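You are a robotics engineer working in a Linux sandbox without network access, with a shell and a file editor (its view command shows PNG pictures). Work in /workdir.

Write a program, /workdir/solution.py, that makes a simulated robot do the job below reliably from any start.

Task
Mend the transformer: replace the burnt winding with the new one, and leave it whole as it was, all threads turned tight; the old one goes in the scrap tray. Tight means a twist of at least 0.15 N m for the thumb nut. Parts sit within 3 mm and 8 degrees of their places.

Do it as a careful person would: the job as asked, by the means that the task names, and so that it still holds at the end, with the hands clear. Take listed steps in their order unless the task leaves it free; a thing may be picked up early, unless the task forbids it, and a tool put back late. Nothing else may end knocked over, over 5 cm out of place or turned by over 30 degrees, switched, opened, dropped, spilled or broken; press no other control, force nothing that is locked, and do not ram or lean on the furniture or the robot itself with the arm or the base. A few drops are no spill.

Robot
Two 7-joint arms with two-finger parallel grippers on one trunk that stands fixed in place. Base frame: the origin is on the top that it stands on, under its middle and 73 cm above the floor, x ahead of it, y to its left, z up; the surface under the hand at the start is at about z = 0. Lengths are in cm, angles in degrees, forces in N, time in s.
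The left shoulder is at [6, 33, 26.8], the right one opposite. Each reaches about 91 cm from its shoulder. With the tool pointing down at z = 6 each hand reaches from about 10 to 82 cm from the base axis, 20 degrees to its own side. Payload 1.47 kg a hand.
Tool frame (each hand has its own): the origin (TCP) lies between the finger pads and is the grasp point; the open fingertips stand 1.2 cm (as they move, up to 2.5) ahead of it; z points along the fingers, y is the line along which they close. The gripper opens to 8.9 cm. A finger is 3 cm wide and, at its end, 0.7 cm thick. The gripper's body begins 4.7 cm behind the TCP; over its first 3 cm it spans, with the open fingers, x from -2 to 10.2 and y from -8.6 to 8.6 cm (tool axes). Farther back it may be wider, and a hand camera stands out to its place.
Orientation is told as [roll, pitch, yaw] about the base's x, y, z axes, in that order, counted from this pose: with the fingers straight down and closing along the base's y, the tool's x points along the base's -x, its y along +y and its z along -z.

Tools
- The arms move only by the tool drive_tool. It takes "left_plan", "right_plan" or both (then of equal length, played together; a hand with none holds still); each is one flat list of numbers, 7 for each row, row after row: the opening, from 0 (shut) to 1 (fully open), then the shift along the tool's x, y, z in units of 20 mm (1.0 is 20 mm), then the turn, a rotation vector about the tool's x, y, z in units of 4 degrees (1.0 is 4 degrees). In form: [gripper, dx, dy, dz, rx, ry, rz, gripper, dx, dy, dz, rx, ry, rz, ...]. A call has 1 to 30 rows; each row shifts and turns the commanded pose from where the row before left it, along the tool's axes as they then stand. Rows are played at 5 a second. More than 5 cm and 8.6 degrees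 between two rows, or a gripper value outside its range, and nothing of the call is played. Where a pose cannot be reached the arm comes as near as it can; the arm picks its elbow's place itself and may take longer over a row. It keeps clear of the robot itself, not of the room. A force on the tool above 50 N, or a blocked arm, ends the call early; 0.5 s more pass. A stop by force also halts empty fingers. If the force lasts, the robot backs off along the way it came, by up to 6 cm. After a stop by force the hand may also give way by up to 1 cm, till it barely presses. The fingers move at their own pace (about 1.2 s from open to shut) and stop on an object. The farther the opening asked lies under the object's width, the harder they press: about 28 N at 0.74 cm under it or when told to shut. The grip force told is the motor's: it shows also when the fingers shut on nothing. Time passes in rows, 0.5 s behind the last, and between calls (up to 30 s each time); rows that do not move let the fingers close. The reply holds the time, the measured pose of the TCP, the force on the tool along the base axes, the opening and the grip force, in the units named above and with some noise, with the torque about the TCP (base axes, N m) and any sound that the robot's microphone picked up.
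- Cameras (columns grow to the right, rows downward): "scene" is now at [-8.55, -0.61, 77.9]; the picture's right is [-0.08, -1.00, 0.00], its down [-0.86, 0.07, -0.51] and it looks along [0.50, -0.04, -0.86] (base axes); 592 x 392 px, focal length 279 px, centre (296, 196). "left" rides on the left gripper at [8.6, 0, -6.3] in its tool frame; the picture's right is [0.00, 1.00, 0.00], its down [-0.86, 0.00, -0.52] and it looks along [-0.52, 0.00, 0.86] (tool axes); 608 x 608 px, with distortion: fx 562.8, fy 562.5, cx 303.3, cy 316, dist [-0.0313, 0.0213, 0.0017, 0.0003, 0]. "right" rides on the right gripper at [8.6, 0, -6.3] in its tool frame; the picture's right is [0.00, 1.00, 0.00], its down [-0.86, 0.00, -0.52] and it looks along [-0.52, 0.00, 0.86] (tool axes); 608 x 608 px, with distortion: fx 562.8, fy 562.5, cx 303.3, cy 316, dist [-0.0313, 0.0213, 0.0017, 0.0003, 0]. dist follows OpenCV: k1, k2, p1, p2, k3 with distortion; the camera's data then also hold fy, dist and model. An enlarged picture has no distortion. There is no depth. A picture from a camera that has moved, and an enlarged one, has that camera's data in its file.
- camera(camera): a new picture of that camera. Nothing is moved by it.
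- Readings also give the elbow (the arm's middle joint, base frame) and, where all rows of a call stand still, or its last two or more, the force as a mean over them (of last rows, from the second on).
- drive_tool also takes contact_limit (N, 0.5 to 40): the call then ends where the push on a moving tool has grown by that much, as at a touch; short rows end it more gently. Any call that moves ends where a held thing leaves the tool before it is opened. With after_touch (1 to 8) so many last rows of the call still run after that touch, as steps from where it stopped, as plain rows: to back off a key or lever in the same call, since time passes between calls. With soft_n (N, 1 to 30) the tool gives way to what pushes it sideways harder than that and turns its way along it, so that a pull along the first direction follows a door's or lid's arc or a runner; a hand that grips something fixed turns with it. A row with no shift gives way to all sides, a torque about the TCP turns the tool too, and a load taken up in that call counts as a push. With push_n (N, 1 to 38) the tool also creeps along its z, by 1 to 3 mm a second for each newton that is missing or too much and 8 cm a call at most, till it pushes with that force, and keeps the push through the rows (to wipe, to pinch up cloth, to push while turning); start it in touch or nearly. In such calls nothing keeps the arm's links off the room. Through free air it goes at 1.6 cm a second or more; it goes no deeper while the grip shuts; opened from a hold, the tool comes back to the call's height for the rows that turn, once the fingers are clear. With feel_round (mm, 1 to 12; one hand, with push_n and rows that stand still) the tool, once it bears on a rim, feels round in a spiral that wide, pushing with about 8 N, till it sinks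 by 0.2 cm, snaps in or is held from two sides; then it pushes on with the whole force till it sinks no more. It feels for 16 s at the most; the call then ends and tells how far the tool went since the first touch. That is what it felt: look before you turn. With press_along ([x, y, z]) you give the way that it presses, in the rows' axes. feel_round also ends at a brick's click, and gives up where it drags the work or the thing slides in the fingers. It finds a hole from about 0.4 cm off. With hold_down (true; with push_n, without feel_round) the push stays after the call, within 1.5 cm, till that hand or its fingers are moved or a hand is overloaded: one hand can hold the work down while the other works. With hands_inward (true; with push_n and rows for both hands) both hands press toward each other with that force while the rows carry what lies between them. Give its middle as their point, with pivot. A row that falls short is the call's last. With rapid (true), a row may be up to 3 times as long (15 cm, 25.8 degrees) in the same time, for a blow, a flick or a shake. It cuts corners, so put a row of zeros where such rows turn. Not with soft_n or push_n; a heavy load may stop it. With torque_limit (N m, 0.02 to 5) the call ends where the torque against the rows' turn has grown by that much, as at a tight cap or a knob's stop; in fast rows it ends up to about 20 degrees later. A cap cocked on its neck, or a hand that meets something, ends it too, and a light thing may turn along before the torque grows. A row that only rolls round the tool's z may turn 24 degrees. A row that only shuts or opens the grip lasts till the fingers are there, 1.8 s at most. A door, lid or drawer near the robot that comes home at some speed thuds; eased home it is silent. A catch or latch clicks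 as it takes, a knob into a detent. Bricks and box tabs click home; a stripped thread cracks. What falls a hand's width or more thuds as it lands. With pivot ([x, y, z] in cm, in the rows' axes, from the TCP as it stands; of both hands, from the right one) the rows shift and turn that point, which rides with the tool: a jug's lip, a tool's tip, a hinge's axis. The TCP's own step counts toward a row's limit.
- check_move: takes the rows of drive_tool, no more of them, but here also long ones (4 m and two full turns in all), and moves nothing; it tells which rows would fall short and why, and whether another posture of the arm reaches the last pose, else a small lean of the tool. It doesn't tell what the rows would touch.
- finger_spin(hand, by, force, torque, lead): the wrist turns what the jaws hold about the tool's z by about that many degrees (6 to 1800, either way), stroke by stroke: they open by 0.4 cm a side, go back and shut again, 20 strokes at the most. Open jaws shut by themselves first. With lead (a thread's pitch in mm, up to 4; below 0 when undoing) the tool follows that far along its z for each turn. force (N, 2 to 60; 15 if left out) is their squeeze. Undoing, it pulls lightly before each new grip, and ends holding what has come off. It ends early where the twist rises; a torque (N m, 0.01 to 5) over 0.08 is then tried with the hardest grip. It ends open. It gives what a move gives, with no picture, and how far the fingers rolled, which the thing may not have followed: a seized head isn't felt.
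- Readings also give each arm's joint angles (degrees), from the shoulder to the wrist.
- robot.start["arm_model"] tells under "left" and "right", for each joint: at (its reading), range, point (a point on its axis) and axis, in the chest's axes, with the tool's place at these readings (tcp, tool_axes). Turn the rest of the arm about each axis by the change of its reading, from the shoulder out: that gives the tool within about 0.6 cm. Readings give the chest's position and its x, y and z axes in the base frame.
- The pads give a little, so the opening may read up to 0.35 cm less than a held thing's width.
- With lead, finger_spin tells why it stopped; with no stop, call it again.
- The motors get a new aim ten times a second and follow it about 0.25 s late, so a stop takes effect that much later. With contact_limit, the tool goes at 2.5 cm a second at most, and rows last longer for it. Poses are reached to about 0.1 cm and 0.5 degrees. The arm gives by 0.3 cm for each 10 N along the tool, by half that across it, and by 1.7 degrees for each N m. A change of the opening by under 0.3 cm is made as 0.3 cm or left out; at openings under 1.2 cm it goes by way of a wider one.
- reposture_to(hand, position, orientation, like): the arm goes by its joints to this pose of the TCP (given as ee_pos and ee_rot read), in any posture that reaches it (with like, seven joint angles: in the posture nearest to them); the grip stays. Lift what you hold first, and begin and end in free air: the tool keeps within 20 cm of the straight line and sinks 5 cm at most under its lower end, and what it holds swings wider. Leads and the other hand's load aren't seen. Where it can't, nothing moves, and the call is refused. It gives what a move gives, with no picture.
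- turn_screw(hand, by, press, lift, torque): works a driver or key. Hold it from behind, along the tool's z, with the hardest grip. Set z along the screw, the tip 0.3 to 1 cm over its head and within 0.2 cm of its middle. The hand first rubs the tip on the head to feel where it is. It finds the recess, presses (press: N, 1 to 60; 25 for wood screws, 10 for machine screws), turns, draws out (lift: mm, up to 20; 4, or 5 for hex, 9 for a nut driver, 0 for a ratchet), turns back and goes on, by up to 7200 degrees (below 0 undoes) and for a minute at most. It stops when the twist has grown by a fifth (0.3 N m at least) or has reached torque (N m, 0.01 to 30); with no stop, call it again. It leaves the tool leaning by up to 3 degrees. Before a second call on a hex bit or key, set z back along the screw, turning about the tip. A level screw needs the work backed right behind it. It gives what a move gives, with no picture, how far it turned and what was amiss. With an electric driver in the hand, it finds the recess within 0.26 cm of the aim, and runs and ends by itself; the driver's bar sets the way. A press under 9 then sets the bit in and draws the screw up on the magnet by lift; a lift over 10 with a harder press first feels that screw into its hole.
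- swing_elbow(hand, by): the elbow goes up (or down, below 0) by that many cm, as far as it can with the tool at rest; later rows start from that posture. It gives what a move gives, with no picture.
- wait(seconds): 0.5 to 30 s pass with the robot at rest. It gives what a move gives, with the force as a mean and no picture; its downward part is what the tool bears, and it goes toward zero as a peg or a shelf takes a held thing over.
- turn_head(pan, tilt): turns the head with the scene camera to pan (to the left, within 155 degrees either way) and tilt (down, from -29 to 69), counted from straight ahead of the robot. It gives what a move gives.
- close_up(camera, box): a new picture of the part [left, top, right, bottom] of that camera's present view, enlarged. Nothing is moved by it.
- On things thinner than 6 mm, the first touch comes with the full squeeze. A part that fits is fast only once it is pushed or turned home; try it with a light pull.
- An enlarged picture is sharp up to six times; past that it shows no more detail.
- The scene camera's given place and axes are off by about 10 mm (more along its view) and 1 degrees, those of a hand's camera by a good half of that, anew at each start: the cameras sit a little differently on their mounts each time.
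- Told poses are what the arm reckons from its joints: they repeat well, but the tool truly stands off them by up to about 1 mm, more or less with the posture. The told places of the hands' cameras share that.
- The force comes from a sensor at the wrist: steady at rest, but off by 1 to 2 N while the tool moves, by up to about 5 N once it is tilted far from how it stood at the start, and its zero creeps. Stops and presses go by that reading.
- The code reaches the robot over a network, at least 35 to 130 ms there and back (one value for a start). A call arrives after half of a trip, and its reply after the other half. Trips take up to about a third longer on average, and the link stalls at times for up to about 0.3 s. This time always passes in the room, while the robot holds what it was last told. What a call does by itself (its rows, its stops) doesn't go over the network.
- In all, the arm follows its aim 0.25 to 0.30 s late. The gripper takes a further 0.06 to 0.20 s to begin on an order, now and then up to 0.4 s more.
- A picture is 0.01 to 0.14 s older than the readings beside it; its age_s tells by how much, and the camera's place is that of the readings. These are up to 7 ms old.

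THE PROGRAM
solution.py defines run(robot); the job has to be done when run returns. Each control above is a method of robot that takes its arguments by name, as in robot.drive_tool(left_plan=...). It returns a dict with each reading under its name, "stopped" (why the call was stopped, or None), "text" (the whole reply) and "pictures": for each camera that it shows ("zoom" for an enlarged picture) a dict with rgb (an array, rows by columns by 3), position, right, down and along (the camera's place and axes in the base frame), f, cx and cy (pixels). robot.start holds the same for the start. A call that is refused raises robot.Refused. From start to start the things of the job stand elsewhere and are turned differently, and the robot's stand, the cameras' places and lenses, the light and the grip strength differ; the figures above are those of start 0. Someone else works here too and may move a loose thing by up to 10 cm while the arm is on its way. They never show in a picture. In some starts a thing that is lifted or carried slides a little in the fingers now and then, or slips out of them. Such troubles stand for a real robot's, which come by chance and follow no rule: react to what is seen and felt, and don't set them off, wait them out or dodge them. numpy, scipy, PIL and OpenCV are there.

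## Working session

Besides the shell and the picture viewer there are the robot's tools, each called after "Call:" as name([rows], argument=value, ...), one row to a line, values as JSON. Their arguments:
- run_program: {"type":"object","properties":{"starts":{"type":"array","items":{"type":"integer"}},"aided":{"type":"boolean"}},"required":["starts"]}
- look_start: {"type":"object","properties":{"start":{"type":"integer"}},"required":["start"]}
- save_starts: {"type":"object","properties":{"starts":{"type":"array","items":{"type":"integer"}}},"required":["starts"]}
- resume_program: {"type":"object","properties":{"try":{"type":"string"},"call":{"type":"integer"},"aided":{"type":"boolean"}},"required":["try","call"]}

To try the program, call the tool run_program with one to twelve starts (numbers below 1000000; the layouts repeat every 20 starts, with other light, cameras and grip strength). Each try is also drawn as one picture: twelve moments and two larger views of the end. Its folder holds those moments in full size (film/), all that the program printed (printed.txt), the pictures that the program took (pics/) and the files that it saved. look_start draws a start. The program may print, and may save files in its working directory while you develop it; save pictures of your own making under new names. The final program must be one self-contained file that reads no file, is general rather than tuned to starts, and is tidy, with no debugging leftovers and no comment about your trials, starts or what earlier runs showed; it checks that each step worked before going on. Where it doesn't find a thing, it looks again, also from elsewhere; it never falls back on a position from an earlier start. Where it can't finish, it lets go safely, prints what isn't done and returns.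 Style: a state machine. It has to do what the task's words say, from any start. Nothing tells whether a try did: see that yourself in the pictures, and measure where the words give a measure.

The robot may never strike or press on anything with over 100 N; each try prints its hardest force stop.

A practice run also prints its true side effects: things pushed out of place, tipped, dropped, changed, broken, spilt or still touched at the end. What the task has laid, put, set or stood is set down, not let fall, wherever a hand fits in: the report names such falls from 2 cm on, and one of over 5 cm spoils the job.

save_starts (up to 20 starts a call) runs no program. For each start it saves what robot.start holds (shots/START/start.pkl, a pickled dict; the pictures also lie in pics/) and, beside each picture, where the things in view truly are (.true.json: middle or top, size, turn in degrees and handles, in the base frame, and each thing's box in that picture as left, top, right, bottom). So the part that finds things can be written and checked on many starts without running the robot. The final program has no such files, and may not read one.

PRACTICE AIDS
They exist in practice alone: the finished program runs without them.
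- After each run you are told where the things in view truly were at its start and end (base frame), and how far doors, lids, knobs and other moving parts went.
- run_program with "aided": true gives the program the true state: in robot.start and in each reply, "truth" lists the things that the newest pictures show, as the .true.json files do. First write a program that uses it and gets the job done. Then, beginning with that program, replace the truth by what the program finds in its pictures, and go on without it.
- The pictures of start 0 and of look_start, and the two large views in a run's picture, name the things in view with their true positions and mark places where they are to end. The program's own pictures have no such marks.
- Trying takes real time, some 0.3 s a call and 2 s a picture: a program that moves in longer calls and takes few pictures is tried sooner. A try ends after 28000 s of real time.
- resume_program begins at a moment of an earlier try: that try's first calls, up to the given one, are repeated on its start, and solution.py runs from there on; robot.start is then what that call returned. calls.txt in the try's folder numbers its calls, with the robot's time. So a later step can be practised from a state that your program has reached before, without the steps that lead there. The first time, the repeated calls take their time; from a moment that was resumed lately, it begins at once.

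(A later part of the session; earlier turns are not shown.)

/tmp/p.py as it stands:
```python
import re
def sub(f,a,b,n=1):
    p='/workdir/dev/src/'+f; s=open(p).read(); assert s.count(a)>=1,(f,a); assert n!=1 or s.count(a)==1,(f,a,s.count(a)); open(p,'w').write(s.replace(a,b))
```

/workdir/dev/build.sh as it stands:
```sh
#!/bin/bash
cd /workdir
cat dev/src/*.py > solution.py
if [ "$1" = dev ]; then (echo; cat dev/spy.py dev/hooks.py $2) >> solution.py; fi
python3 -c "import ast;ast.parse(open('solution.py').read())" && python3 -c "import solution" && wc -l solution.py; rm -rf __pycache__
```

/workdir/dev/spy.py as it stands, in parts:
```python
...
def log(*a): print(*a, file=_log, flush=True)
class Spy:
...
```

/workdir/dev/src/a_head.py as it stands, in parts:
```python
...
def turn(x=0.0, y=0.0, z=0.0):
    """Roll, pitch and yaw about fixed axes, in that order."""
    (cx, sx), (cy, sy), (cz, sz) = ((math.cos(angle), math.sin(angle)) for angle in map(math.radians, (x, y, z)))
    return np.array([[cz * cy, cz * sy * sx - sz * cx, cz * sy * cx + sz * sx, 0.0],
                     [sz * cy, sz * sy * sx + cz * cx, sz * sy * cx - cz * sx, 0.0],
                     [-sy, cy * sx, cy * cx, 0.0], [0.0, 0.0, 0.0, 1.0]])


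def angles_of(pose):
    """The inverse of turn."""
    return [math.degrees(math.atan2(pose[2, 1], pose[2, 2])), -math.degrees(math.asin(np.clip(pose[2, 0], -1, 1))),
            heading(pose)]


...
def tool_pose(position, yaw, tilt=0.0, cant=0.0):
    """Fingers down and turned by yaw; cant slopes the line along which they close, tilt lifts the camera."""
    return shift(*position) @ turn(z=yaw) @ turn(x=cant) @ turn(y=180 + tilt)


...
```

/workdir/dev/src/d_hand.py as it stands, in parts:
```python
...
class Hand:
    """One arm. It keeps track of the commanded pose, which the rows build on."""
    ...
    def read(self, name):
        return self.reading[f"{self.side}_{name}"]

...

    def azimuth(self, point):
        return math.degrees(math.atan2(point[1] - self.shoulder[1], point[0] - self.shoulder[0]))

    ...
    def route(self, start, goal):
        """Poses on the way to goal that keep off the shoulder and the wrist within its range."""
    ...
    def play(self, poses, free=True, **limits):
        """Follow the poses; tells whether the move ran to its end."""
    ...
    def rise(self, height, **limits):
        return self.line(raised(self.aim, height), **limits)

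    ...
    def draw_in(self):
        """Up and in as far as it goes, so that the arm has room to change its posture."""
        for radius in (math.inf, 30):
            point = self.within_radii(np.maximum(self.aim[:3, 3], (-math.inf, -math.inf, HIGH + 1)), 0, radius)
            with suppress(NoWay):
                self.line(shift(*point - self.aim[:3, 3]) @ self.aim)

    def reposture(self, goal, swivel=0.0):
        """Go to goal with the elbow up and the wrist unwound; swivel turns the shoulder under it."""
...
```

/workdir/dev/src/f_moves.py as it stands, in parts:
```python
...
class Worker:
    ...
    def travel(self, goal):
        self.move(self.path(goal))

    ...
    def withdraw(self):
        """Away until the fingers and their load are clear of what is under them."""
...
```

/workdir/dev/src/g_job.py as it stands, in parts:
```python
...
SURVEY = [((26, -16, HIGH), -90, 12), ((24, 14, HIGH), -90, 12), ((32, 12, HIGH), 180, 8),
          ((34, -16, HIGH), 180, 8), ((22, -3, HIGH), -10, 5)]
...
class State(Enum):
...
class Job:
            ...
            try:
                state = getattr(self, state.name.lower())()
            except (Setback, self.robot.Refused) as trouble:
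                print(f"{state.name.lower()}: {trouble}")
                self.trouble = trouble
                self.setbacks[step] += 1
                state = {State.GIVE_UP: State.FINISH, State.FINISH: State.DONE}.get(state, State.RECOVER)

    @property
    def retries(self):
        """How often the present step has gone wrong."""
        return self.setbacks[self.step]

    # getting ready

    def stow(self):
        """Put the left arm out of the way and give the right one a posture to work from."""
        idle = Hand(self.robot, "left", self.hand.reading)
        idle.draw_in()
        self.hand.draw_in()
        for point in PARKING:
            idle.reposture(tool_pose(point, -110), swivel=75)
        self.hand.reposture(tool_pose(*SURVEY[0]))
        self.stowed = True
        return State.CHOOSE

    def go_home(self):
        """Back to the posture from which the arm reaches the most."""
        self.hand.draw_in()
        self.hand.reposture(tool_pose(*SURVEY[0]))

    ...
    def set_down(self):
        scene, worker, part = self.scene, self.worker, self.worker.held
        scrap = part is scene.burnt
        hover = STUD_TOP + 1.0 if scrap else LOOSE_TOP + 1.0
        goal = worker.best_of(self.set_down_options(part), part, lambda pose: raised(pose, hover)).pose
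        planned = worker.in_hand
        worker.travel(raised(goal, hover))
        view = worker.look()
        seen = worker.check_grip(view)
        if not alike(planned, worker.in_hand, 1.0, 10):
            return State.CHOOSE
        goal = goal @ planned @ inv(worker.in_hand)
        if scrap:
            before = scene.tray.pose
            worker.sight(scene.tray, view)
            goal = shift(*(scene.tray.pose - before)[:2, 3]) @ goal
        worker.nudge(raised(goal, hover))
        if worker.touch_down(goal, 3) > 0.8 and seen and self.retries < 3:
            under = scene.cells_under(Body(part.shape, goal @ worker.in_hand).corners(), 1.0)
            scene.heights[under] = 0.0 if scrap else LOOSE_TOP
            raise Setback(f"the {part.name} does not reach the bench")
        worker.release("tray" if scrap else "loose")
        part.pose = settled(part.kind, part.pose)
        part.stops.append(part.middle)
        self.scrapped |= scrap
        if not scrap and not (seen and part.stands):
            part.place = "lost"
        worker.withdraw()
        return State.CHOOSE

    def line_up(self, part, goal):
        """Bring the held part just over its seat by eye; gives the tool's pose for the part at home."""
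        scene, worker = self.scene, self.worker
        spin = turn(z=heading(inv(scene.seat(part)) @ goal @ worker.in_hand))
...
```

Call:
resume_program(try="032_start60", call=242, aided=true)

```text
start 60: the program ran to its end; ended at 1070 s after 469 calls; force stops 0; side effects: none; picture: runs/034_start60/film.png
truly, at the start (base frame, cm): copper coil middle [15.8, 5.2, 5.1], turned -90.0 degrees; red insulating collar middle [15.8, 0.8, 6.3], turned -90.0 degrees; upper ferrite core middle [15.8, 3.0, 6.8], turned -90.0 degrees; clamp bar middle [15.8, 3.0, 9.1], turned -90.0 degrees; thumb nut middle [15.8, 9.0, 10.3], turned -90.0 degrees; thumb nut middle [15.8, -3.0, 10.3], turned -90.0 degrees; burnt winding middle [15.8, 0.8, 5.1], turned -90.0 degrees; scrap top [26.6, -27.9, 0.4], turned -103.0 degrees; leaflet middle [38.6, 9.5, 13.3], turned -77.0 degrees; scrap tray middle [26.6, -27.9, 1.3], turned -103.0 degrees; valve stand middle [18.3, -55.0, 1.2], turned -90.0 degrees
truly, at the end (base frame, cm): copper coil middle [15.7, 5.2, 5.1], turned -91.0 degrees; new winding middle [15.8, 0.7, 5.1], turned -163.0 degrees; red insulating collar middle [15.8, 0.8, 6.3], turned -97.0 degrees; upper ferrite core middle [15.7, 3.0, 6.8], turned -90.0 degrees; clamp bar middle [15.8, 3.0, 9.1], turned -91.0 degrees; thumb nut middle [15.8, 9.0, 10.3], turned -82.0 degrees; thumb nut middle [15.7, -3.0, 10.3], turned 0.0 degrees; burnt winding middle [26.7, -28.0, 2.1], turned -132.0 degrees; scrap top [26.6, -27.9, 0.4], turned -103.0 degrees; leaflet middle [38.6, 9.5, 13.3], turned -77.0 degrees; transformer frame middle [15.7, 3.0, 5.3], turned -91.0 degrees
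insert: no room to turn the second thumb nut
recover: it found no way there; nothing moved
```

Call:
resume_program(try="032_start43", call=452, aided=true)

```text
start 43: the program ran to its end; ended at 1402 s after 343 calls; force stops 0; side effects: none; picture: runs/035_start43/film.png
truly, at the start (base frame, cm): copper coil middle [30.8, 10.2, 5.1], turned -90.0 degrees; new winding middle [38.4, -9.3, 1.7], turned -91.0 degrees; red insulating collar middle [30.8, 5.8, 6.3], turned -90.0 degrees; clamp bar middle [30.8, 8.0, 9.1], turned -90.0 degrees; thumb nut middle [30.8, 14.0, 10.3], turned -90.0 degrees; thumb nut middle [30.8, 2.0, 10.3], turned -90.0 degrees; burnt winding middle [30.8, 5.8, 5.1], turned -90.0 degrees; leaflet middle [56.0, 19.8, 13.3], turned -105.0 degrees; transformer frame middle [30.8, 8.0, 5.3], turned -90.0 degrees; scrap tray middle [14.7, -1.9, 1.3], turned -169.0 degrees
truly, at the end (base frame, cm): copper coil middle [30.6, 10.2, 5.1], turned -91.0 degrees; new winding middle [30.7, 5.8, 5.1], turned -90.0 degrees; red insulating collar middle [30.7, 5.8, 6.3], turned 148.0 degrees; upper ferrite core middle [30.7, 7.9, 6.8], turned -90.0 degrees; clamp bar middle [30.7, 8.1, 9.1], turned -90.0 degrees; thumb nut middle [30.7, 14.0, 10.3], turned 2.0 degrees; thumb nut middle [30.7, 2.0, 10.3], turned -3.0 degrees; burnt winding middle [14.8, -1.9, 2.1], turned -134.0 degrees; scrap top [14.7, -1.9, 0.4], turned -169.0 degrees; transformer frame middle [30.7, 8.0, 5.3], turned -90.0 degrees; leaflet middle [56.0, 19.8, 13.3], turned -105.0 degrees; scrap tray middle [14.7, -1.9, 1.3], turned -169.0 degrees
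pick: the second thumb nut is not where it was
```

```bash
cd /workdir; grep -E '^==|^!!|@@|#' runs/033_start71/log.txt | grep -B4 -A6 '^!!' | cut -c1-250; echo; grep -E '^==|^!!|@@|#' runs/035_start43/log.txt | grep -B4 -A6 '^!!' | cut -c1-250; echo; grep -B28 -A14 '^!!' runs/034_start60/log.txt | cut -c1-290
```

```text
   # seated [0.86, 0.85] clamp bar mid=[30.75,8.11,9.08] yaw=-90.2 lean=0.3 TRUE [30.8, 8.0, 9.1] yaw=-90.0 tilt=0 err=[-0.05,0.11,-0.02]
== pick first thumb nut call=191 real=376
   # best 1.0s [22.99,26.92,2.79] [-97.89,-0.00,0.00] w 2.55 play 1.3 cost 19 wrist -8 room 2.00
   # confirm False [0.0] first thumb nut mid=[22.99,26.92,0.70] yaw=82.1 lean=0.0 TRUE [25.5, 31.9, 0.7] yaw=30.0 tilt=0 err=[-2.51,-4.98,0.00]
!! setback the first thumb nut is not where it was
== recover first thumb nut call=194 real=379
== search first thumb nut call=195 real=379
   # candidates first thumb nut 0.9s [0.88, 0.88, 0.87, 0.63, 0.62, 0.62] ['first thumb nut mid=[25.37,32.10,0.93] yaw=43.1 lean=9.8 TRUE [25.5, 31.9, 0.7] yaw=30.0 tilt=0 err=[-0.13,0.20,0.23]']
== pick first thumb nut call=203 real=385
   # best 3.3s [25.61,31.84,2.99] [-136.88,-0.00,-9.75] w 2.55 play 1.3 cost 34 wrist 30 room 2.00
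   # confirm False [0.37] first thumb nut mid=[25.37,32.10,0.93] yaw=43.1 lean=9.8 TRUE [25.5, 31.9, 0.7] yaw=30.0 tilt=0 err=[-0.13,0.20,0.23]
!! setback the first thumb nut is not where it was
== recover first thumb nut call=209 real=394
== search first thumb nut call=211 real=395
   # confirm True [0.79] transformer mid=[30.68,8.05,5.29] yaw=-90.1 lean=0.2 TRUE [30.8, 8.0, 5.3] yaw=-90.0 tilt=0 err=[-0.12,0.05,-0.01]
   # candidates first thumb nut 1.6s [0.83, 0.83, 0.83, 0.61, 0.61, 0.61] ['first thumb nut mid=[25.39,32.02,0.70] yaw=-0.8 lean=0.0 TRUE [25.5, 31.9, 0.7] yaw=30.0 tilt=0 err=[-0.11,0.12,0.00]']
== pick first thumb nut call=223 real=407
   # best 3.6s [25.39,32.02,2.79] [-15.83,-0.00,0.00] w 2.55 play 1.3 cost 19 wrist -91 room 2.00

   # seated [0.82, 0.86] first thumb nut mid=[30.66,1.92,10.85] yaw=-89.9 lean=0.1 TRUE [30.8, 2.0, 10.8] yaw=127.0 tilt=0 err=[-0.14,-0.08,0.05]
== pick second thumb nut call=204 real=476
   # best 0.1s [19.01,13.01,2.79] [-99.70,-0.00,0.00] w 2.55 play 1.3 cost 19 wrist -6 room 2.00
   # confirm False [0.25] second thumb nut mid=[19.01,13.01,0.70] yaw=140.3 lean=0.0 TRUE [17.5, 13.4, 0.7] yaw=-141.0 tilt=0 err=[1.51,-0.39,0.00]
!! setback the second thumb nut is not where it was
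== recover second thumb nut call=207 real=479
== search second thumb nut call=208 real=479
   # confirm True [0.81] transformer mid=[30.60,7.96,5.24] yaw=-89.9 lean=0.2 TRUE [30.8, 8.0, 5.3] yaw=-90.0 tilt=0 err=[-0.20,-0.04,-0.06]
   # candidates second thumb nut 1.5s [0.8, 0.8, 0.8, 0.58, 0.58, 0.57] ['second thumb nut mid=[17.35,13.39,0.70] yaw=-65.2 lean=0.0 TRUE [17.5, 13.4, 0.7] yaw=-141.0 tilt=0 err=[-0.15,-0.01,0.00]']
== pick second thumb nut call=220 real=491
   # best 0.1s [17.35,13.39,2.79] [-155.22,-0.00,0.00] w 2.55 play 1.3 cost 19 wrist 51 room 2.00

   # best 0.1s [14.95,19.04,2.79] [-5.28,-0.00,0.00] w 2.55 play 1.3 cost 19 wrist -94 room 2.00
291 D {right: 13} t=834.4 p=[14.89,19.04,7.4] r=[0.0,0.0,-5.3] F=[-0.6,-0.2,0.7] M=[0.05,-0.1,0.01] w=3.96 g=0.0 J=[-72,-66,118,70,-124,-75,54] 
292 camera v034_pick
   # confirm True [0.95] second thumb nut mid=[15.05,19.09,0.68] yaw=85.4 lean=0.0 TRUE [15.1, 19.1, 0.7] yaw=-72.0 tilt=0 err=[-0.05,-0.01,-0.02]
293 D {right: 2} t=835.6 p=[15.02,19.07,7.4] r=[0.0,0.0,-5.3] F=[-0.5,-0.5,0.9] M=[0.08,-0.08,0.01] w=3.96 g=0.1 J=[-73,-66,118,69,-124,-75,54] 
294 D {right: 10, contact_limit: 6} t=838.3 p=[15.03,19.06,2.75] r=[-0.1,0.0,-5.3] F=[-0.6,-0.7,1.0] M=[0.12,-0.09,0.01] w=3.96 g=0.0 J=[-74,-68,123,70,-124,-70,54] 
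295 D {right: 1} t=839.7 p=[15.03,19.06,2.75] r=[-0.1,0.0,-5.3] F=[-0.5,-0.5,1.2] M=[0.11,-0.08,0.02] w=2.57 g=27.9 J=[-74,-68,123,70,-124,-70,54] 
296 D {right: 5} t=841.3 p=[15.02,19.08,7.47] r=[-0.1,0.0,-5.3] F=[-0.5,-0.6,0.2] M=[0.12,-0.08,0.0] w=2.57 g=28.3 J=[-74,-64,121,69,-127,-74,55] 
== insert second thumb nut call=296 real=469
297 check_move {right: 13}  right hand would fall short: row 1 (row 1: the arm would meet the other arm; short by 1.8 cm and 0.0 degrees; another posture of the arm reaches the last pose)
298 check_move {right: 10}  right hand would fall short: row 1 (row 1: the arm would meet the other arm; short by 1.8 cm and 0.0 degrees; another posture of the arm reaches the last pose)
299 check_move {right: 9}  right hand would fall short: row 1 (row 1: the arm would meet the other arm; short by 1.8 cm and 0.0 degrees; another posture of the arm reaches the last pose)
300 check_move {right: 9}  right hand would fall short: row 1 (row 1: the arm would meet the other arm; short by 1.8 cm and 0.0 degrees; another posture of the arm reaches the last pose)
301 check_move {right: 10}  right hand would fall short: row 1 (row 1: the arm would meet the other arm; short by 1.8 cm and 0.0 degrees; another posture of the arm reaches the last pose)
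302 check_move {right: 13}  right hand would fall short: row 1 (row 1: the arm would meet the other arm; short by 1.8 cm and 0.0 degrees; another posture of the arm reaches the last pose)
303 check_move {right: 15}  right hand would fall short: row 1 (row 1: the arm would meet the other arm; short by 1.8 cm and 0.0 degrees; another posture of the arm reaches the last pose)
304 check_move {right: 17}  right hand would fall short: row 1 (row 1: the arm would meet the other arm; short by 1.8 cm and 0.0 degrees; another posture of the arm reaches the last pose)
305 check_move {right: 20}  right hand would fall short: row 1 (row 1: the arm would meet the other arm; short by 1.8 cm and 0.0 degrees; another posture of the arm reaches the last pose)
306 check_move {right: 22}  right hand would fall short: row 1 (row 1: the arm would meet the other arm; short by 1.8 cm and 0.0 degrees; another posture of the arm reaches the last pose)
307 check_move {right: 24}  right hand would fall short: row 1 (row 1: the arm would meet the other arm; short by 1.8 cm and 0.0 degrees; another posture of the arm reaches the last pose)
308 check_move {right: 27}  right hand would fall short: row 1 (row 1: the arm would meet the other arm; short by 1.8 cm and 0.0 degrees; another posture of the arm reaches the last pose)
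309 check_move {right: 30}  right hand would fall short: row 1 (row 1: the arm would meet the other arm; short by 1.8 cm and 0.0 degrees; another posture of the arm reaches the last pose)
310 check_move {right: 30}  right hand would fall short: row 1, 25, 26, 27, 28, 29, 30 (row 1: the arm would meet the other arm; short by 1.8 cm and 0.0 degrees; another posture of the arm reaches the last pose)
311 check_move {right: 30}  right hand would fall short: row 1, 22, 23, 24, 25, 26, 27, 28, 29, 30 (row 1: the arm would meet the other arm; short by 1.8 cm and 0.0 degrees; another posture of the arm reaches the last pose)
312 check_move {right: 30}  right hand would fall short: row 1, 3, 4, 5, 6, 7, 8, 9, 10, 11, 20, 21, 22, 23, 24, 25, 26, 27, 28, 29, 30 (row 1: the arm would meet the other arm; short by 0.9 cm and 0.0 degrees; another posture of the arm reaches the last pose)
313 check_move {right: 30}  right hand would fall short: row 1, 20, 21, 22, 23, 24, 25, 26, 27, 28, 29, 30 (row 1: the arm would meet the other arm; short by 1.8 cm and 0.0 degrees; another posture of the arm reaches the last pose)
314 check_move {right: 30}  right hand would fall short: row 1, 3, 4, 5, 6, 7, 8, 9, 10, 11, 18, 19, 20, 21, 22, 23, 24, 25, 26, 27, 28, 29, 30 (row 1: the arm would meet the other arm; short by 0.9 cm and 0.0 degrees; another posture of the arm reaches the last pose)
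315 check_move {right: 30}  right hand would fall short: row 1, 3, 4, 5, 6, 7, 8, 9, 10, 11, 17, 18, 19, 20, 21, 22, 23, 24, 25, 26, 27, 28, 29, 30 (row 1: the arm would meet the other arm; short by 0.9 cm and 0.0 degrees; another posture of the arm reaches the last pose)
!! setback no room to turn the second thumb nut
== recover second thumb nut call=315 real=474
316 D {right: 2} t=844.9 p=[15.01,19.1,7.97] r=[0.0,0.0,-5.3] F=[-0.3,-0.4,0.4] M=[0.08,-0.05,0.01] w=2.57 g=28.0 J=[-74,-64,121,68,-127,-74,56] 
317 D {right: 8} t=845.7 p=[15.0,19.06,9.54] r=[-0.1,0.0,-5.3] F=[-0.1,-0.5,0.6] M=[0.09,-0.03,0.01] w=2.57 g=27.6 J=[-74,-63,120,68,-127,-76,56] right hand out of reach, approached as far as the arm can: row 1 (row 1: the arm would meet the other arm; short by 2.0 cm and 0.0 degrees)
318 D {right: 9} t=848.1 p=[11.17,-3.43,37.03] r=[-0.1,0.0,-5.2] F=[-0.2,-0.6,0.4] M=[0.11,-0.04,0.01] w=2.57 g=28.2 J=[-11,-23,66,100,-159,-90,59] 
319 reposture_to REFUSED it found no way there; nothing moved
== recover second thumb nut call=319 real=477
320 D {right: 2} t=849.2 p=[11.2,-3.41,37.53] r=[0.0,0.0,-5.3] F=[-0.1,-0.1,0.3] M=[0.03,-0.03,0.01] w=2.57 g=27.9 J=[-11,-23,66,99,-159,-91,59] 
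== insert second thumb nut call=320 real=478
321 check_move {right: 13}  every row is in reach
322 check_move {right: 13}  every row is in reach
323 check_move {right: 13}  every row is in reach
324 check_move {right: 13}  every row is in reach
325 check_move {right: 13}  every row is in reach
326 check_move {right: 13}  every row is in reach
```

```bash
cd /workdir; grep -E '^==|J=' runs/034_start60/log.txt | sed -E 's/ F=.* J=/ J=/' | cut -c1-200 | awk 'NR<75'; echo ...;  grep -E '^==|J=' runs/034_start60/log.txt | sed -E 's/ F=.* J=/ J=/' | cut -c1-200 | awk 'NR>=75' | grep -A1 '^==' | grep -v '^--'
```

```text
== search clamp bar call=0 real=179
2 D {right: 13} t=380.0 p=[38.96,-25.02,34.44] r=[0.3,8.0,-45.3] J=[62,-33,-39,120,-12,89,-106] 
5 D {right: 19} t=384.6 p=[42.75,-24.56,34.42] r=[-0.2,7.8,-125.3] J=[42,-28,-25,123,-7,76,-35] 
8 D {right: 21} t=389.6 p=[43.35,-28.73,34.4] r=[-0.1,7.8,144.7] J=[21,-25,-8,123,-10,76,50] 
11 D {right: 19} t=394.2 p=[39.78,-29.67,34.43] r=[0.1,8.0,64.8] J=[7,-23,3,120,-5,88,125] 
== pick clamp bar call=12 real=190
13 D {right: 1} t=397.7 p=[39.72,-29.69,36.97] r=[0.0,7.9,64.8] J=[6,-23,3,115,-5,92,124] 
14 D {right: 1} t=398.5 p=[35.9,-30.08,36.98] r=[0.0,7.9,64.8] J=[6,-30,3,121,-5,94,124] 
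15 reposture_to {hand: right, position: [26.0, -16.0, 36.0], orientation: [0.0, 12.000000000000004, -90.0], like: [40.36453657309736, 0.0, 0.0, 95.0, 0.0, 90.0, -49.635463426902675]} t=402.9 p=[26.0,-
17 D {right: 16} t=409.3 p=[41.43,-27.38,7.57] r=[-0.4,0.2,-85.2] J=[25,-5,-16,151,-2,34,-84] 
19 D {right: 2} t=410.5 p=[41.36,-27.34,7.68] r=[-0.1,-0.1,-85.2] J=[25,-5,-16,151,-3,34,-84] 
20 D {right: 10, contact_limit: 6} t=413.1 p=[41.37,-27.38,3.04] r=[-0.1,-0.2,-85.2] J=[25,4,-16,152,2,24,-87] 
21 D {right: 1} t=414.4 p=[41.38,-27.36,3.04] r=[0.0,0.0,-85.2] J=[25,4,-16,152,2,24,-88] 
22 D {right: 10, contact_limit: 7} t=416.9 p=[41.32,-27.34,7.06] r=[0.1,0.0,-85.2] J=[24,-4,-16,151,-2,33,-84] 
23 D {right: 2} t=418.0 p=[41.37,-27.36,7.77] r=[0.0,0.0,-85.2] J=[24,-5,-16,151,-3,34,-84] 
== set_down clamp bar call=23 real=200
25 D {right: 13} t=422.0 p=[43.72,-28.68,7.4] r=[38.1,0.5,-105.1] J=[-11,-5,16,156,-123,13,51] 
27 D {right: 2} t=423.2 p=[43.72,-28.67,7.36] r=[38.6,0.3,-104.6] J=[-11,-5,16,156,-125,13,52] 
28 D {right: 14, contact_limit: 3} t=426.6 p=[43.8,-28.68,2.72] r=[38.1,0.4,-104.6] J=[-9,6,16,153,-136,21,64] stopped in row 14 (right hand): the force on the tool changed by as much as was asked; th
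29 D {right: 1} t=427.8 p=[43.72,-28.63,2.73] r=[38.2,0.3,-104.6] J=[-9,6,16,154,-136,21,64] 
30 D {right: 5} t=429.4 p=[40.11,-27.72,7.42] r=[38.1,0.3,-104.6] J=[-9,-12,17,162,-121,12,52] 
31 D {right: 2} t=430.4 p=[40.15,-27.72,7.94] r=[38.1,0.4,-104.6] J=[-10,-13,17,162,-119,11,49] 
== search clamp bar call=31 real=207
33 D {right: 17} t=435.6 p=[39.95,-26.8,34.36] r=[0.1,7.9,-48.9] J=[-113,-21,99,92,-155,-91,33] 
36 D {right: 19} t=440.3 p=[43.81,-26.73,34.41] r=[0.0,8.0,-128.5] J=[-111,-35,81,93,-138,-91,99] 
39 D {right: 21} t=445.4 p=[44.21,-30.89,34.32] r=[-0.2,8.2,141.4] J=[-116,-50,69,95,-132,-95,175] 
== pick upper core call=41 real=217
43 D {right: 26} t=454.8 p=[16.03,3.07,16.86] r=[-0.2,0.1,-90.2] J=[-46,-51,88,115,-126,-76,113] 
45 D {right: 2} t=456.3 p=[15.88,3.05,16.87] r=[0.3,-0.2,-90.3] J=[-45,-52,88,115,-127,-76,114] 
46 D {right: 15, contact_limit: 6} t=459.9 p=[15.91,3.05,9.82] r=[-0.2,0.0,-90.2] J=[-48,-53,96,121,-120,-68,109] 
47 D {right: 1} t=461.3 p=[15.91,3.04,9.81] r=[-0.1,0.1,-90.2] J=[-48,-53,96,121,-120,-68,109] 
48 D {right: 6, contact_limit: 7} t=463.1 p=[15.87,3.04,12.14] r=[-0.2,0.1,-90.2] J=[-47,-53,93,119,-122,-70,111] 
49 D {right: 5} t=464.7 p=[15.86,3.02,16.84] r=[-0.2,0.1,-90.2] J=[-45,-51,88,116,-126,-76,113] 
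== set_down upper core call=49 real=225
51 D {right: 10} t=468.3 p=[5.03,12.94,9.3] r=[0.2,-0.4,-89.8] J=[-58,-44,131,92,-144,-61,152] 
53 D {right: 2} t=469.5 p=[5.0,13.09,9.29] r=[0.2,-0.4,-89.7] J=[-58,-44,131,92,-143,-61,152] 
54 D {right: 14, contact_limit: 3} t=473.1 p=[4.95,13.11,4.87] r=[0.5,-0.6,-89.8] J=[-67,-44,147,92,-152,-53,159] stopped in row 13 (right hand): the force on the tool changed by as much as was asked;
55 D {right: 1} t=474.3 p=[4.88,13.02,4.85] r=[0.5,-0.6,-89.8] J=[-67,-44,147,92,-152,-53,159] 
56 D {right: 3} t=475.5 p=[4.92,13.05,7.11] r=[0.5,-0.6,-89.8] J=[-64,-43,141,92,-150,-56,158] 
== pick collar call=56 real=231
58 D {right: 11} t=478.4 p=[15.89,0.8,14.48] r=[0.1,-0.1,-89.9] J=[-53,-23,114,118,-154,-55,137] 
60 D {right: 2} t=479.9 p=[15.88,0.8,14.48] r=[0.1,-0.1,-89.9] J=[-53,-23,114,118,-154,-55,137] 
61 D {right: 13, contact_limit: 6} t=483.1 p=[15.81,0.81,8.32] r=[0.1,-0.1,-89.9] J=[-60,-28,121,122,-147,-48,130] 
62 D {right: 1} t=485.0 p=[15.82,0.82,8.34] r=[0.1,-0.1,-89.9] J=[-60,-28,121,122,-147,-48,130] 
63 D {right: 4, contact_limit: 7} t=486.4 p=[15.79,0.81,9.79] r=[0.1,0.0,-89.9] J=[-58,-27,119,121,-148,-49,132] 
64 D {right: 5} t=488.1 p=[15.84,0.82,14.43] r=[0.1,-0.1,-89.9] J=[-52,-23,113,118,-154,-55,137] 
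== set_down collar call=64 real=238
70 D {right: 24} t=494.6 p=[20.98,18.99,7.0] r=[0.1,0.2,15.0] J=[-90,-61,140,60,-143,-70,39] 
72 D {right: 2} t=495.8 p=[21.04,19.09,7.12] r=[0.1,0.2,15.0] J=[-90,-61,140,60,-143,-70,39] 
73 D {right: 14, contact_limit: 3} t=499.1 p=[21.0,19.07,2.44] r=[0.1,0.2,15.0] J=[-89,-65,140,61,-140,-66,37] stopped in row 14 (right hand): the force on the tool changed by as much as was asked; th
74 D {right: 1} t=500.1 p=[21.0,19.07,2.43] r=[0.1,0.2,15.0] J=[-89,-65,140,61,-140,-66,37] 
75 D {right: 4} t=501.5 p=[20.99,19.11,6.7] r=[0.1,0.2,14.9] J=[-88,-62,137,60,-140,-71,38] 
== pick burnt winding call=75 real=247
77 D {right: 19} t=506.1 p=[15.82,0.75,15.15] r=[0.0,0.0,-59.8] J=[-46,-29,103,119,-147,-59,100] 
79 D {right: 2} t=507.6 p=[15.82,0.75,15.15] r=[0.0,0.0,-59.8] J=[-46,-29,103,119,-147,-59,100] 
80 D {right: 18, contact_limit: 6} t=511.8 p=[15.85,0.77,6.52] r=[0.0,-0.2,-60.3] J=[-57,-34,116,124,-137,-48,92] 
81 D {right: 1} t=513.7 p=[15.85,0.77,6.53] r=[0.0,-0.1,-60.3] J=[-57,-34,115,124,-137,-48,92] 
82 D {right: 6, contact_limit: 7} t=515.5 p=[15.84,0.78,8.59] r=[0.0,-0.1,-60.3] J=[-54,-33,112,123,-139,-51,94] 
83 D {right: 6} t=517.3 p=[15.86,0.8,15.09] r=[0.0,-0.1,-60.3] J=[-47,-28,104,118,-148,-59,101] 
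== set_down burnt winding call=83 real=255
85 D {right: 15} t=521.1 p=[26.59,-28.08,15.22] r=[-0.1,0.4,-102.6] J=[-40,-22,42,146,-161,-52,90] 
87 D {right: 2} t=522.5 p=[26.64,-28.1,15.19] r=[0.3,0.2,-102.5] J=[-38,-21,41,146,-162,-51,92] 
88 D {right: 28, contact_limit: 3} t=528.6 p=[26.78,-28.14,3.54] r=[0.3,0.2,-102.6] J=[-98,-10,104,152,-158,-27,88] stopped in row 28 (right hand): the force on the tool changed by as much as was aske
89 D {right: 1} t=529.9 p=[26.69,-28.12,3.5] r=[0.3,0.2,-102.6] J=[-98,-10,103,152,-158,-27,89] 
90 D {right: 4} t=531.3 p=[26.74,-28.1,6.56] r=[0.3,0.2,-102.6] J=[-66,-10,72,151,-162,-33,93] 
== pick new winding call=90 real=264
92 D {right: 10} t=534.1 p=[15.48,-15.82,7.69] r=[-0.1,-0.3,-93.8] J=[-26,-33,68,158,-135,-46,98] 
94 D {right: 2} t=535.4 p=[15.63,-15.78,7.69] r=[0.0,-0.2,-93.8] J=[-26,-33,68,158,-135,-46,97] 
95 D {right: 10, contact_limit: 6} t=538.0 p=[15.65,-15.76,3.12] r=[0.2,0.2,-93.8] J=[-39,-24,83,160,-131,-33,94] 
96 D {right: 1} t=540.0 p=[15.65,-15.76,3.13] r=[0.2,0.2,-93.8] J=[-38,-24,83,160,-131,-33,94] 
97 D {right: 5} t=541.6 p=[15.64,-15.78,7.71] r=[0.2,0.2,-93.8] J=[-25,-32,67,158,-136,-44,98] 
== insert new winding call=97 real=269
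99 D {right: 11} t=544.6 p=[15.85,0.85,15.11] r=[-0.3,0.1,-119.8] J=[-43,-51,86,122,-126,-73,139] 
101 D {right: 2} t=546.0 p=[15.78,0.79,15.02] r=[0.3,0.1,-120.0] J=[-42,-51,86,122,-126,-73,140] 
...
== pick collar call=108 real=279
110 D {right: 30} t=563.3 p=[21.07,19.01,7.0] r=[-0.3,-0.2,20.6] J=[-86,-64,131,60,-135,-73,30] 
== insert collar call=116 real=287
118 D {right: 24} t=577.1 p=[15.81,0.85,14.41] r=[0.1,-0.3,-90.0] J=[-43,-45,91,121,-131,-68,114] 
== pick upper core call=127 real=299
129 D {right: 10} t=591.5 p=[5.01,13.01,9.35] r=[0.2,-0.1,-90.2] J=[-58,-44,131,93,-143,-61,152] 
== insert upper core call=134 real=305
136 D {right: 10} t=601.5 p=[15.79,3.02,16.79] r=[0.1,0.0,-90.0] J=[-54,-25,115,111,-154,-60,139] 
== pick clamp bar call=145 real=315
147 D {right: 24} t=617.9 p=[44.77,-28.89,7.21] r=[-0.2,-0.2,-104.1] J=[-132,-38,122,114,-139,-52,72] 
== insert clamp bar call=152 real=321
154 D {right: 28} t=631.4 p=[15.86,3.08,14.7] r=[0.0,0.3,-90.3] J=[-46,-44,95,116,-132,-68,118] 
== pick first thumb nut call=160 real=331
162 D {right: 11} t=642.0 p=[25.04,-10.93,7.45] r=[0.0,-0.2,-88.8] J=[-64,-32,98,138,-135,-47,89] 
== insert first thumb nut call=167 real=336
188 D {right: 25} t=657.3 p=[15.94,-2.94,14.89] r=[-0.2,0.7,14.8] J=[-41,-19,100,125,-156,-54,30] 
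== screw_down first thumb nut call=195 real=357
216 D {right: 30} t=678.9 p=[15.93,-3.01,16.5] r=[0.0,-0.1,13.8] J=[-35,-19,94,125,-157,-56,32] 
== pick second thumb nut call=289 real=464
291 D {right: 13} t=834.4 p=[14.89,19.04,7.4] r=[0.0,0.0,-5.3] J=[-72,-66,118,70,-124,-75,54] 
== insert second thumb nut call=296 real=469
== recover second thumb nut call=315 real=474
316 D {right: 2} t=844.9 p=[15.01,19.1,7.97] r=[0.0,0.0,-5.3] J=[-74,-64,121,68,-127,-74,56] 
== recover second thumb nut call=319 real=477
320 D {right: 2} t=849.2 p=[11.2,-3.41,37.53] r=[0.0,0.0,-5.3] J=[-11,-23,66,99,-159,-91,59] 
== insert second thumb nut call=320 real=478
341 D {right: 13} t=854.5 p=[15.9,8.99,14.83] r=[0.2,0.0,15.0] J=[-62,-39,118,99,-142,-66,29] 
== screw_down second thumb nut call=349 real=495
370 D {right: 30} t=876.7 p=[15.86,8.91,15.04] r=[0.1,0.2,32.2] J=[-65,-36,123,98,-146,-64,16] 
== inspect  call=456 real=610
458 D {right: 18} t=1055.6 p=[27.02,-25.52,34.41] r=[0.2,8.0,-41.7] J=[-45,-25,38,118,-160,-89,30] 
== finish  call=469 real=620
```

```bash
cd /workdir; grep -n -E '^ *28[0-6] ' runs/034_start60/calls.txt; cat > /tmp/x.py <<'E'
def run(robot):
    global _spy
    _spy=Spy(robot); H=Hand(_spy,'right',robot.start)
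    log(robot.start['arm_model']['right'])
    def J(): return np.array(H.read('joint angles'))
    def go(p): H.play(H.route(H.aim,p)+[p])
    def flip():
        for goal in (tool_pose((40,-28,36),-90),tool_pose((44,-28,30),-100),tool_pose((36,-20,40),-100)):
            try:
                go(goal)
                H.reading=_spy.reposture_to(hand='right',position=goal[:3,3].tolist(),orientation=angles_of(goal@turn(y=180)),like=[-20,-20,40,110,-160,-80,90]); H.aim=H.pose
                if J()[5]<0: return True
            except (robot.Refused,Setback) as e: log('flip failed',e)
    home=tool_pose(*SURVEY[0])
    H.rise(2)
    for p,yaw,goal in (((26,-16,37),-90,home),((36,-30,37),-90,home),((11,-3,37),-5,None),((36,-30,37),-140,None),((26,-16,37),-40,None),((26,-16,45),-90,None),((36,-30,37),-60,None)):
        if J()[5]>0 and not flip(): log('cannot flip'); break
        try:
            go(tool_pose(p,yaw)); log('== try',p,yaw,goal is None)
            H.reposture(H.aim if goal is None else goal); log('== ->',J())
        except (robot.Refused,Setback) as e: log('== failed',e)
E
dev/build.sh dev /tmp/x.py
```

```text
280:280 440.5 s check_move
281:281 445.4 s drive_tool
282:282 445.5 s camera
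283:283 445.6 s check_move
284:284 447.8 s check_move
285:285 454.8 s drive_tool
286:286 454.9 s camera
2102 solution.py
```

Call:
resume_program(try="034_start60", call=278)

```text
start 60: the program ran to its end; ended at 524 s after 24 calls; force stops 0; side effects: none; picture: runs/036_start60/film.png
truly, at the start (base frame, cm): copper coil middle [15.8, 5.2, 5.1], turned -90.0 degrees; red insulating collar middle [15.8, 0.8, 6.3], turned -90.0 degrees; upper ferrite core middle [15.8, 3.0, 6.8], turned -90.0 degrees; clamp bar middle [15.8, 3.0, 9.1], turned -90.0 degrees; thumb nut middle [15.8, 9.0, 10.3], turned -90.0 degrees; thumb nut middle [15.8, -3.0, 10.3], turned -90.0 degrees; burnt winding middle [15.8, 0.8, 5.1], turned -90.0 degrees; scrap top [26.6, -27.9, 0.4], turned -103.0 degrees; leaflet middle [38.6, 9.5, 13.3], turned -77.0 degrees; scrap tray middle [26.6, -27.9, 1.3], turned -103.0 degrees; valve stand middle [18.3, -55.0, 1.2], turned -90.0 degrees
truly, at the end (base frame, cm): copper coil middle [15.8, 5.2, 5.1], turned -90.0 degrees; red insulating collar middle [15.8, 0.8, 6.3], turned -90.0 degrees; upper ferrite core middle [15.8, 3.0, 6.8], turned -90.0 degrees; clamp bar middle [44.5, -28.8, 0.5], turned -104.0 degrees; thumb nut middle [15.1, 19.1, 0.7], turned -72.0 degrees; burnt winding middle [15.8, 0.8, 5.1], turned -90.0 degrees; scrap top [26.6, -27.9, 0.4], turned -103.0 degrees; scrap tray middle [26.6, -27.9, 1.3], turned -103.0 degrees; green valve middle [21.6, -52.0, 5.4], turned -45.0 degrees; black valve middle [24.8, -58.0, 6.3], turned -105.0 degrees; white top cap middle [15.8, -45.0, 0.9], turned 90.0 degrees
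```

```bash
cd /workdir; sed -E 's/ F=.* J=/ J=/; s/orientation.*like/like/' runs/036_start60/log.txt | cut -c1-1800
```

```text
{'at': [-92.76, -67.86, 58.08, 125.18, 53.11, 100.57, 132.04], 'range': [[-175.0, 175.0], [-116.0, 118.0], [-175.0, 175.0], [-3.0, 181.0], [-175.0, 175.0], [-95.0, 178.0], [-175.0, 175.0]], 'point': [[6.0, -33.0, 0.0], [6.0, -33.0, 0.0], [7.31, -5.89, 11.05], [11.71, -7.15, 13.62], [38.32, -27.34, 24.47], [38.32, -27.34, 24.47], [43.41, -32.97, 14.76]], 'axis': [[0.0, 0.0, 1.0], [0.9988, -0.0481, 0.0], [0.0445, 0.9252, 0.3769], [0.5436, 0.2941, -0.7862], [0.6594, -0.7291, 0.1832], [0.7417, 0.6708, 0.0002], [-0.0001, 0.0004, -1.0]], 'slides': [False, False, False, False, False, False, False], 'tcp': [43.41, -32.96, -0.22], 'tool_axes': [[-1.0, -0.0016, 0.0001], [-0.0016, 1.0, 0.0004], [-0.0001, 0.0004, -1.0]]}
1 D {right: 1} t=441.1 p=[43.8,-26.69,36.39] r=[0.0,8.0,-128.5] J=[-113,-33,83,89,-139,-93,101] 
2 D {right: 8} t=443.3 p=[26.01,-15.9,37.02] r=[0.3,0.0,-90.4] J=[-52,-37,53,109,-151,-95,88] 
== try (26, -16, 37) -90 False
3 reposture_to {hand: right, position: [26.0, -16.0, 36.0], like: [40.36453657309736, 0.0, 0.0, 95.0, 0.0, 90.0, -49.635463426902675]} t=447.8 p=[25.98,-15.98,35.95] r=[0.2,11.9,-90.1] J=[33,-48,-1,136,9,86,-58] 
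== -> [ 32.9 -48.1  -1.  136.    9.3  85.6 -57.9]
4 D {right: 7} t=449.8 p=[40.08,-27.99,36.02] r=[-0.2,0.3,-89.7] J=[27,-26,-14,120,-6,86,-76] 
5 reposture_to {hand: right, position: [40.0, -28.0, 36.0], like: [-20, -20, 40, 110, -160, -80, 90]} t=454.9 p=[40.03,-28.01,36.02] r=[0.3,0.1,-90.1] J=[-105,-35,76,94,-146,-95,61] 
6 D {right: 3} t=456.1 p=[35.99,-30.04,36.96] r=[-0.4,-0.1,-90.1] J=[-96,-34,65,101,-150,-94,57] 
== try (36, -30, 37) -90 False
7 reposture_to {hand: right, position: [26.0, -16.0, 36.0], like: [40.36453657309736, 0.0, 0.0, 95.0, 0.0, 90.0, -49.635463426902675]} t=460.4 p=[25.95,-15.95,35.94] r=[0.2,12.1,-89.9] J=[32,-48,-1,136,10,86,-59] 
== -> [ 32.  -48.3  -0.6 136.2   9.8  85.6 -58.7]
8 D {right: 7} t=462.4 p=[40.02,-28.11,36.01] r=[-0.1,0.0,-89.9] J=[26,-26,-14,120,-6,86,-76] 
9 reposture_to {hand: right, position: [40.0, -28.0, 36.0], like: [-20, -20, 40, 110, -160, -80, 90]} t=468.3 p=[40.0,-27.99,35.99] r=[0.0,-0.1,-90.1] J=[-106,-35,76,94,-146,-95,61] 
10 D {right: 15} t=471.9 p=[10.93,-3.08,37.08] r=[0.2,0.2,-4.9] J=[-21,-34,64,101,-149,-95,46] 
== try (11, -3, 37) -5 True
11 reposture_to {hand: right, position: [10.965000000000002, -3.04, 37.04], like: [80.59040633314343, 0.0, 0.0, 95.0, 0.0, 90.0, -94.45933179133158]} t=476.4 p=[10.97,-3.06,37.05] r=[0.2,-0.2,-4.8] J=[81,-33,0,124,0,89,-95] 
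== -> [ 8.070e+01 -3.320e+01  0.000e+00  1.237e+02 -1.000e-01  8.930e+01
 -9.460e+01]
12 D {right: 15} t=480.0 p=[39.95,-28.08,35.88] r=[-0.2,-0.1,-90.1] J=[45,-30,-27,120,-13,88,-68] 
13 reposture_to {hand: right, position: [40.0, -28.0, 36.0], like: [-20, -20, 40, 110, -160, -80, 90]} t=484.3 p=[40.02,-27.99,36.03] r=[-0.2,0.0,-90.0] J=[-106,-35,76,94,-146,-95,61] 
14 D {right: 10} t=486.9 p=[36.0,-30.03,36.95] r=[0.2,0.3,-139.8] J=[-96,-35,63,102,-149,-95,105] 
== try (36, -30, 37) -140 True
15 reposture_to {hand: right, position: [35.99999999999999, -30.015000000000004, 36.975], like: [5.682227488293215, 0.0, 0.0, 95.0, 0.0, 90.0, -34.41737966079256]} t=492.4 p=[35.97,-30.0,36.98] r=[0.3,0.0,-140.0] J=[7,-34,-1,124,-1,90,-34] 
== -> [  7.1 -33.6  -0.8 124.   -0.7  89.5 -33.6]
16 D {right: 10} t=495.0 p=[40.02,-28.06,35.94] r=[0.1,0.0,-90.0] J=[19,-26,-8,120,-4,86,-78] 
17 reposture_to {hand: right, position: [40.0, -28.0, 36.0], like: [-20, -20, 40, 110, -160, -80, 90]} t=499.9 p=[40.02,-28.03,36.0] r=[0.2,0.0,-90.0] J=[-106,-35,76,94,-146,-95,61] 
18 D {right: 10} t=502.5 p=[25.98,-16.02,36.99] r=[-0.1,0.0,-40.1] J=[-51,-37,53,109,-151,-95,38] 
== try (26, -16, 37) -40 True
19 reposture_to {hand: right, position: [25.990000000000002, -16.01, 36.995000000000005], like: [40.36204049627191, 0.0, 0.0, 95.0, 0.0, 90.0, -99.58795952276671]} t=507.2 p=[25.99,-16.0,36.98] r=[0.1,-0.3,-39.9] J=[41,-41,0,128,-1,92,-99] 
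== -> [ 41.4 -41.   -0.5 128.4  -0.6  92.5 -99.1]
20 D {right: 10} t=509.8 p=[40.02,-28.1,35.91] r=[-0.2,0.1,-90.0] J=[23,-26,-11,120,-5,86,-77] 
21 reposture_to {hand: right, position: [40.0, -28.0, 36.0], like: [-20, -20, 40, 110, -160, -80, 90]} t=514.4 p=[39.94,-28.03,35.98] r=[0.2,0.1,-90.2] J=[-105,-35,76,94,-146,-95,61] 
22 D {right: 8} t=516.4 p=[29.93,-19.39,42.34] r=[0.2,-0.1,-91.6] J=[-10,-9,33,92,-175,-95,115] right hand out of reach, approached as far as the arm can: row 5 (row 5: joint 5, 6 at its end (1 is at the shoulder); short by 2.4 cm and 1.0 degrees)
== failed the arm fell short
23 D {right: 7} t=518.4 p=[35.98,-29.91,36.91] r=[0.0,0.3,-59.9] J=[-43,-6,44,99,-175,-86,60] 
== try (36, -30, 37) -60 True
24 reposture_to {hand: right, position: [35.989999999999995, -29.955000000000002, 36.955], like: [5.797592554292603, 0.0, 0.0, 95.0, 0.0, 90.0, -114.25240744570738]} t=523.6 p=[36.0,-29.94,36.99] r=[0.1,0.1,-59.7] J=[7,-34,-1,124,0,90,-114] 
== -> [   7.4  -33.5   -1.2  123.9   -0.5   89.6 -113.9]
```

```bash
cd /workdir; cat > /tmp/e.py <<'E'
exec(open('/tmp/p.py').read())
sub('d_hand.py','''    def azimuth(self, point):''','''    @property
    def flipped(self):
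        """Whether the wrist has gone over to its other side, from where the arm reaches less."""
        return abs(self.read("joint angles")[4]) > 100

    def azimuth(self, point):''')
sub('g_job.py','''        self.hand.draw_in()
        self.hand.reposture(tool_pose(*SURVEY[0]))

    def survey_views''','''        hand, home = self.hand, tool_pose(*SURVEY[0])
        hand.draw_in()
        try:
            hand.reposture(home)
        except self.robot.Refused:
            with suppress(NoWay):
                self.worker.travel(home)
            hand.reposture(hand.aim)

    def survey_views''')
sub('g_job.py','''            part.place = "lost"
        worker.withdraw()
        return State.CHOOSE

    def line_up''','''            part.place = "lost"
        worker.withdraw()
        if self.hand.flipped:
            self.go_home()
        return State.CHOOSE

    def line_up''')
E
python3 /tmp/e.py; grep -E '^==|^!!|@@' runs/032_start74/log.txt | cut -c1-100 | tail -42;  cat /tmp/c1.txt /tmp/c2.txt | grep -c OK;  cat /tmp/c1.txt /tmp/c2.txt | grep -E 'BAD|rror'; pgrep -f t13
```

```text
== pick new winding call=487 real=514
== insert new winding call=494 real=520
== pick collar call=505 real=530
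== insert collar call=512 real=535
@@ drop ('collar', True)
!! setback the collar slipped out
== recover collar call=517 real=538
== search collar call=519 real=539
== pick collar call=531 real=553
== insert collar call=538 real=559
== pick upper core call=549 real=572
!! setback the upper core slipped out
== recover upper core call=557 real=579
== search upper core call=559 real=580
== pick upper core call=571 real=593
== set_down upper core call=582 real=604
== search upper core call=591 real=616
== pick upper core call=603 real=627
== set_down upper core call=614 real=637
== search upper core call=622 real=644
== pick upper core call=634 real=655
== set_down upper core call=645 real=668
== pick upper core call=653 real=681
== insert upper core call=660 real=687
== pick clamp bar call=671 real=702
== insert clamp bar call=678 real=707
== pick first thumb nut call=686 real=716
== insert first thumb nut call=693 real=722
== screw_down first thumb nut call=725 real=755
== pick second thumb nut call=796 real=832
== insert second thumb nut call=803 real=837
!! setback the arm fell short
== recover second thumb nut call=828 real=852
!! setback the second thumb nut slipped out
== recover second thumb nut call=835 real=859
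== search second thumb nut call=837 real=859
== pick second thumb nut call=859 real=878
!! setback the second thumb nut is caught
== recover second thumb nut call=871 real=886
== screw_down second thumb nut call=872 real=886
== inspect  call=992 real=1013
== finish  call=1007 real=1025
125
032_start43/v311 clamp bar [20.2, 11.8, 1.0] 90 views 2 / 4 BAD err 1.04 lean 48 [0.68, 0.68, 0.52] 111.3s
```

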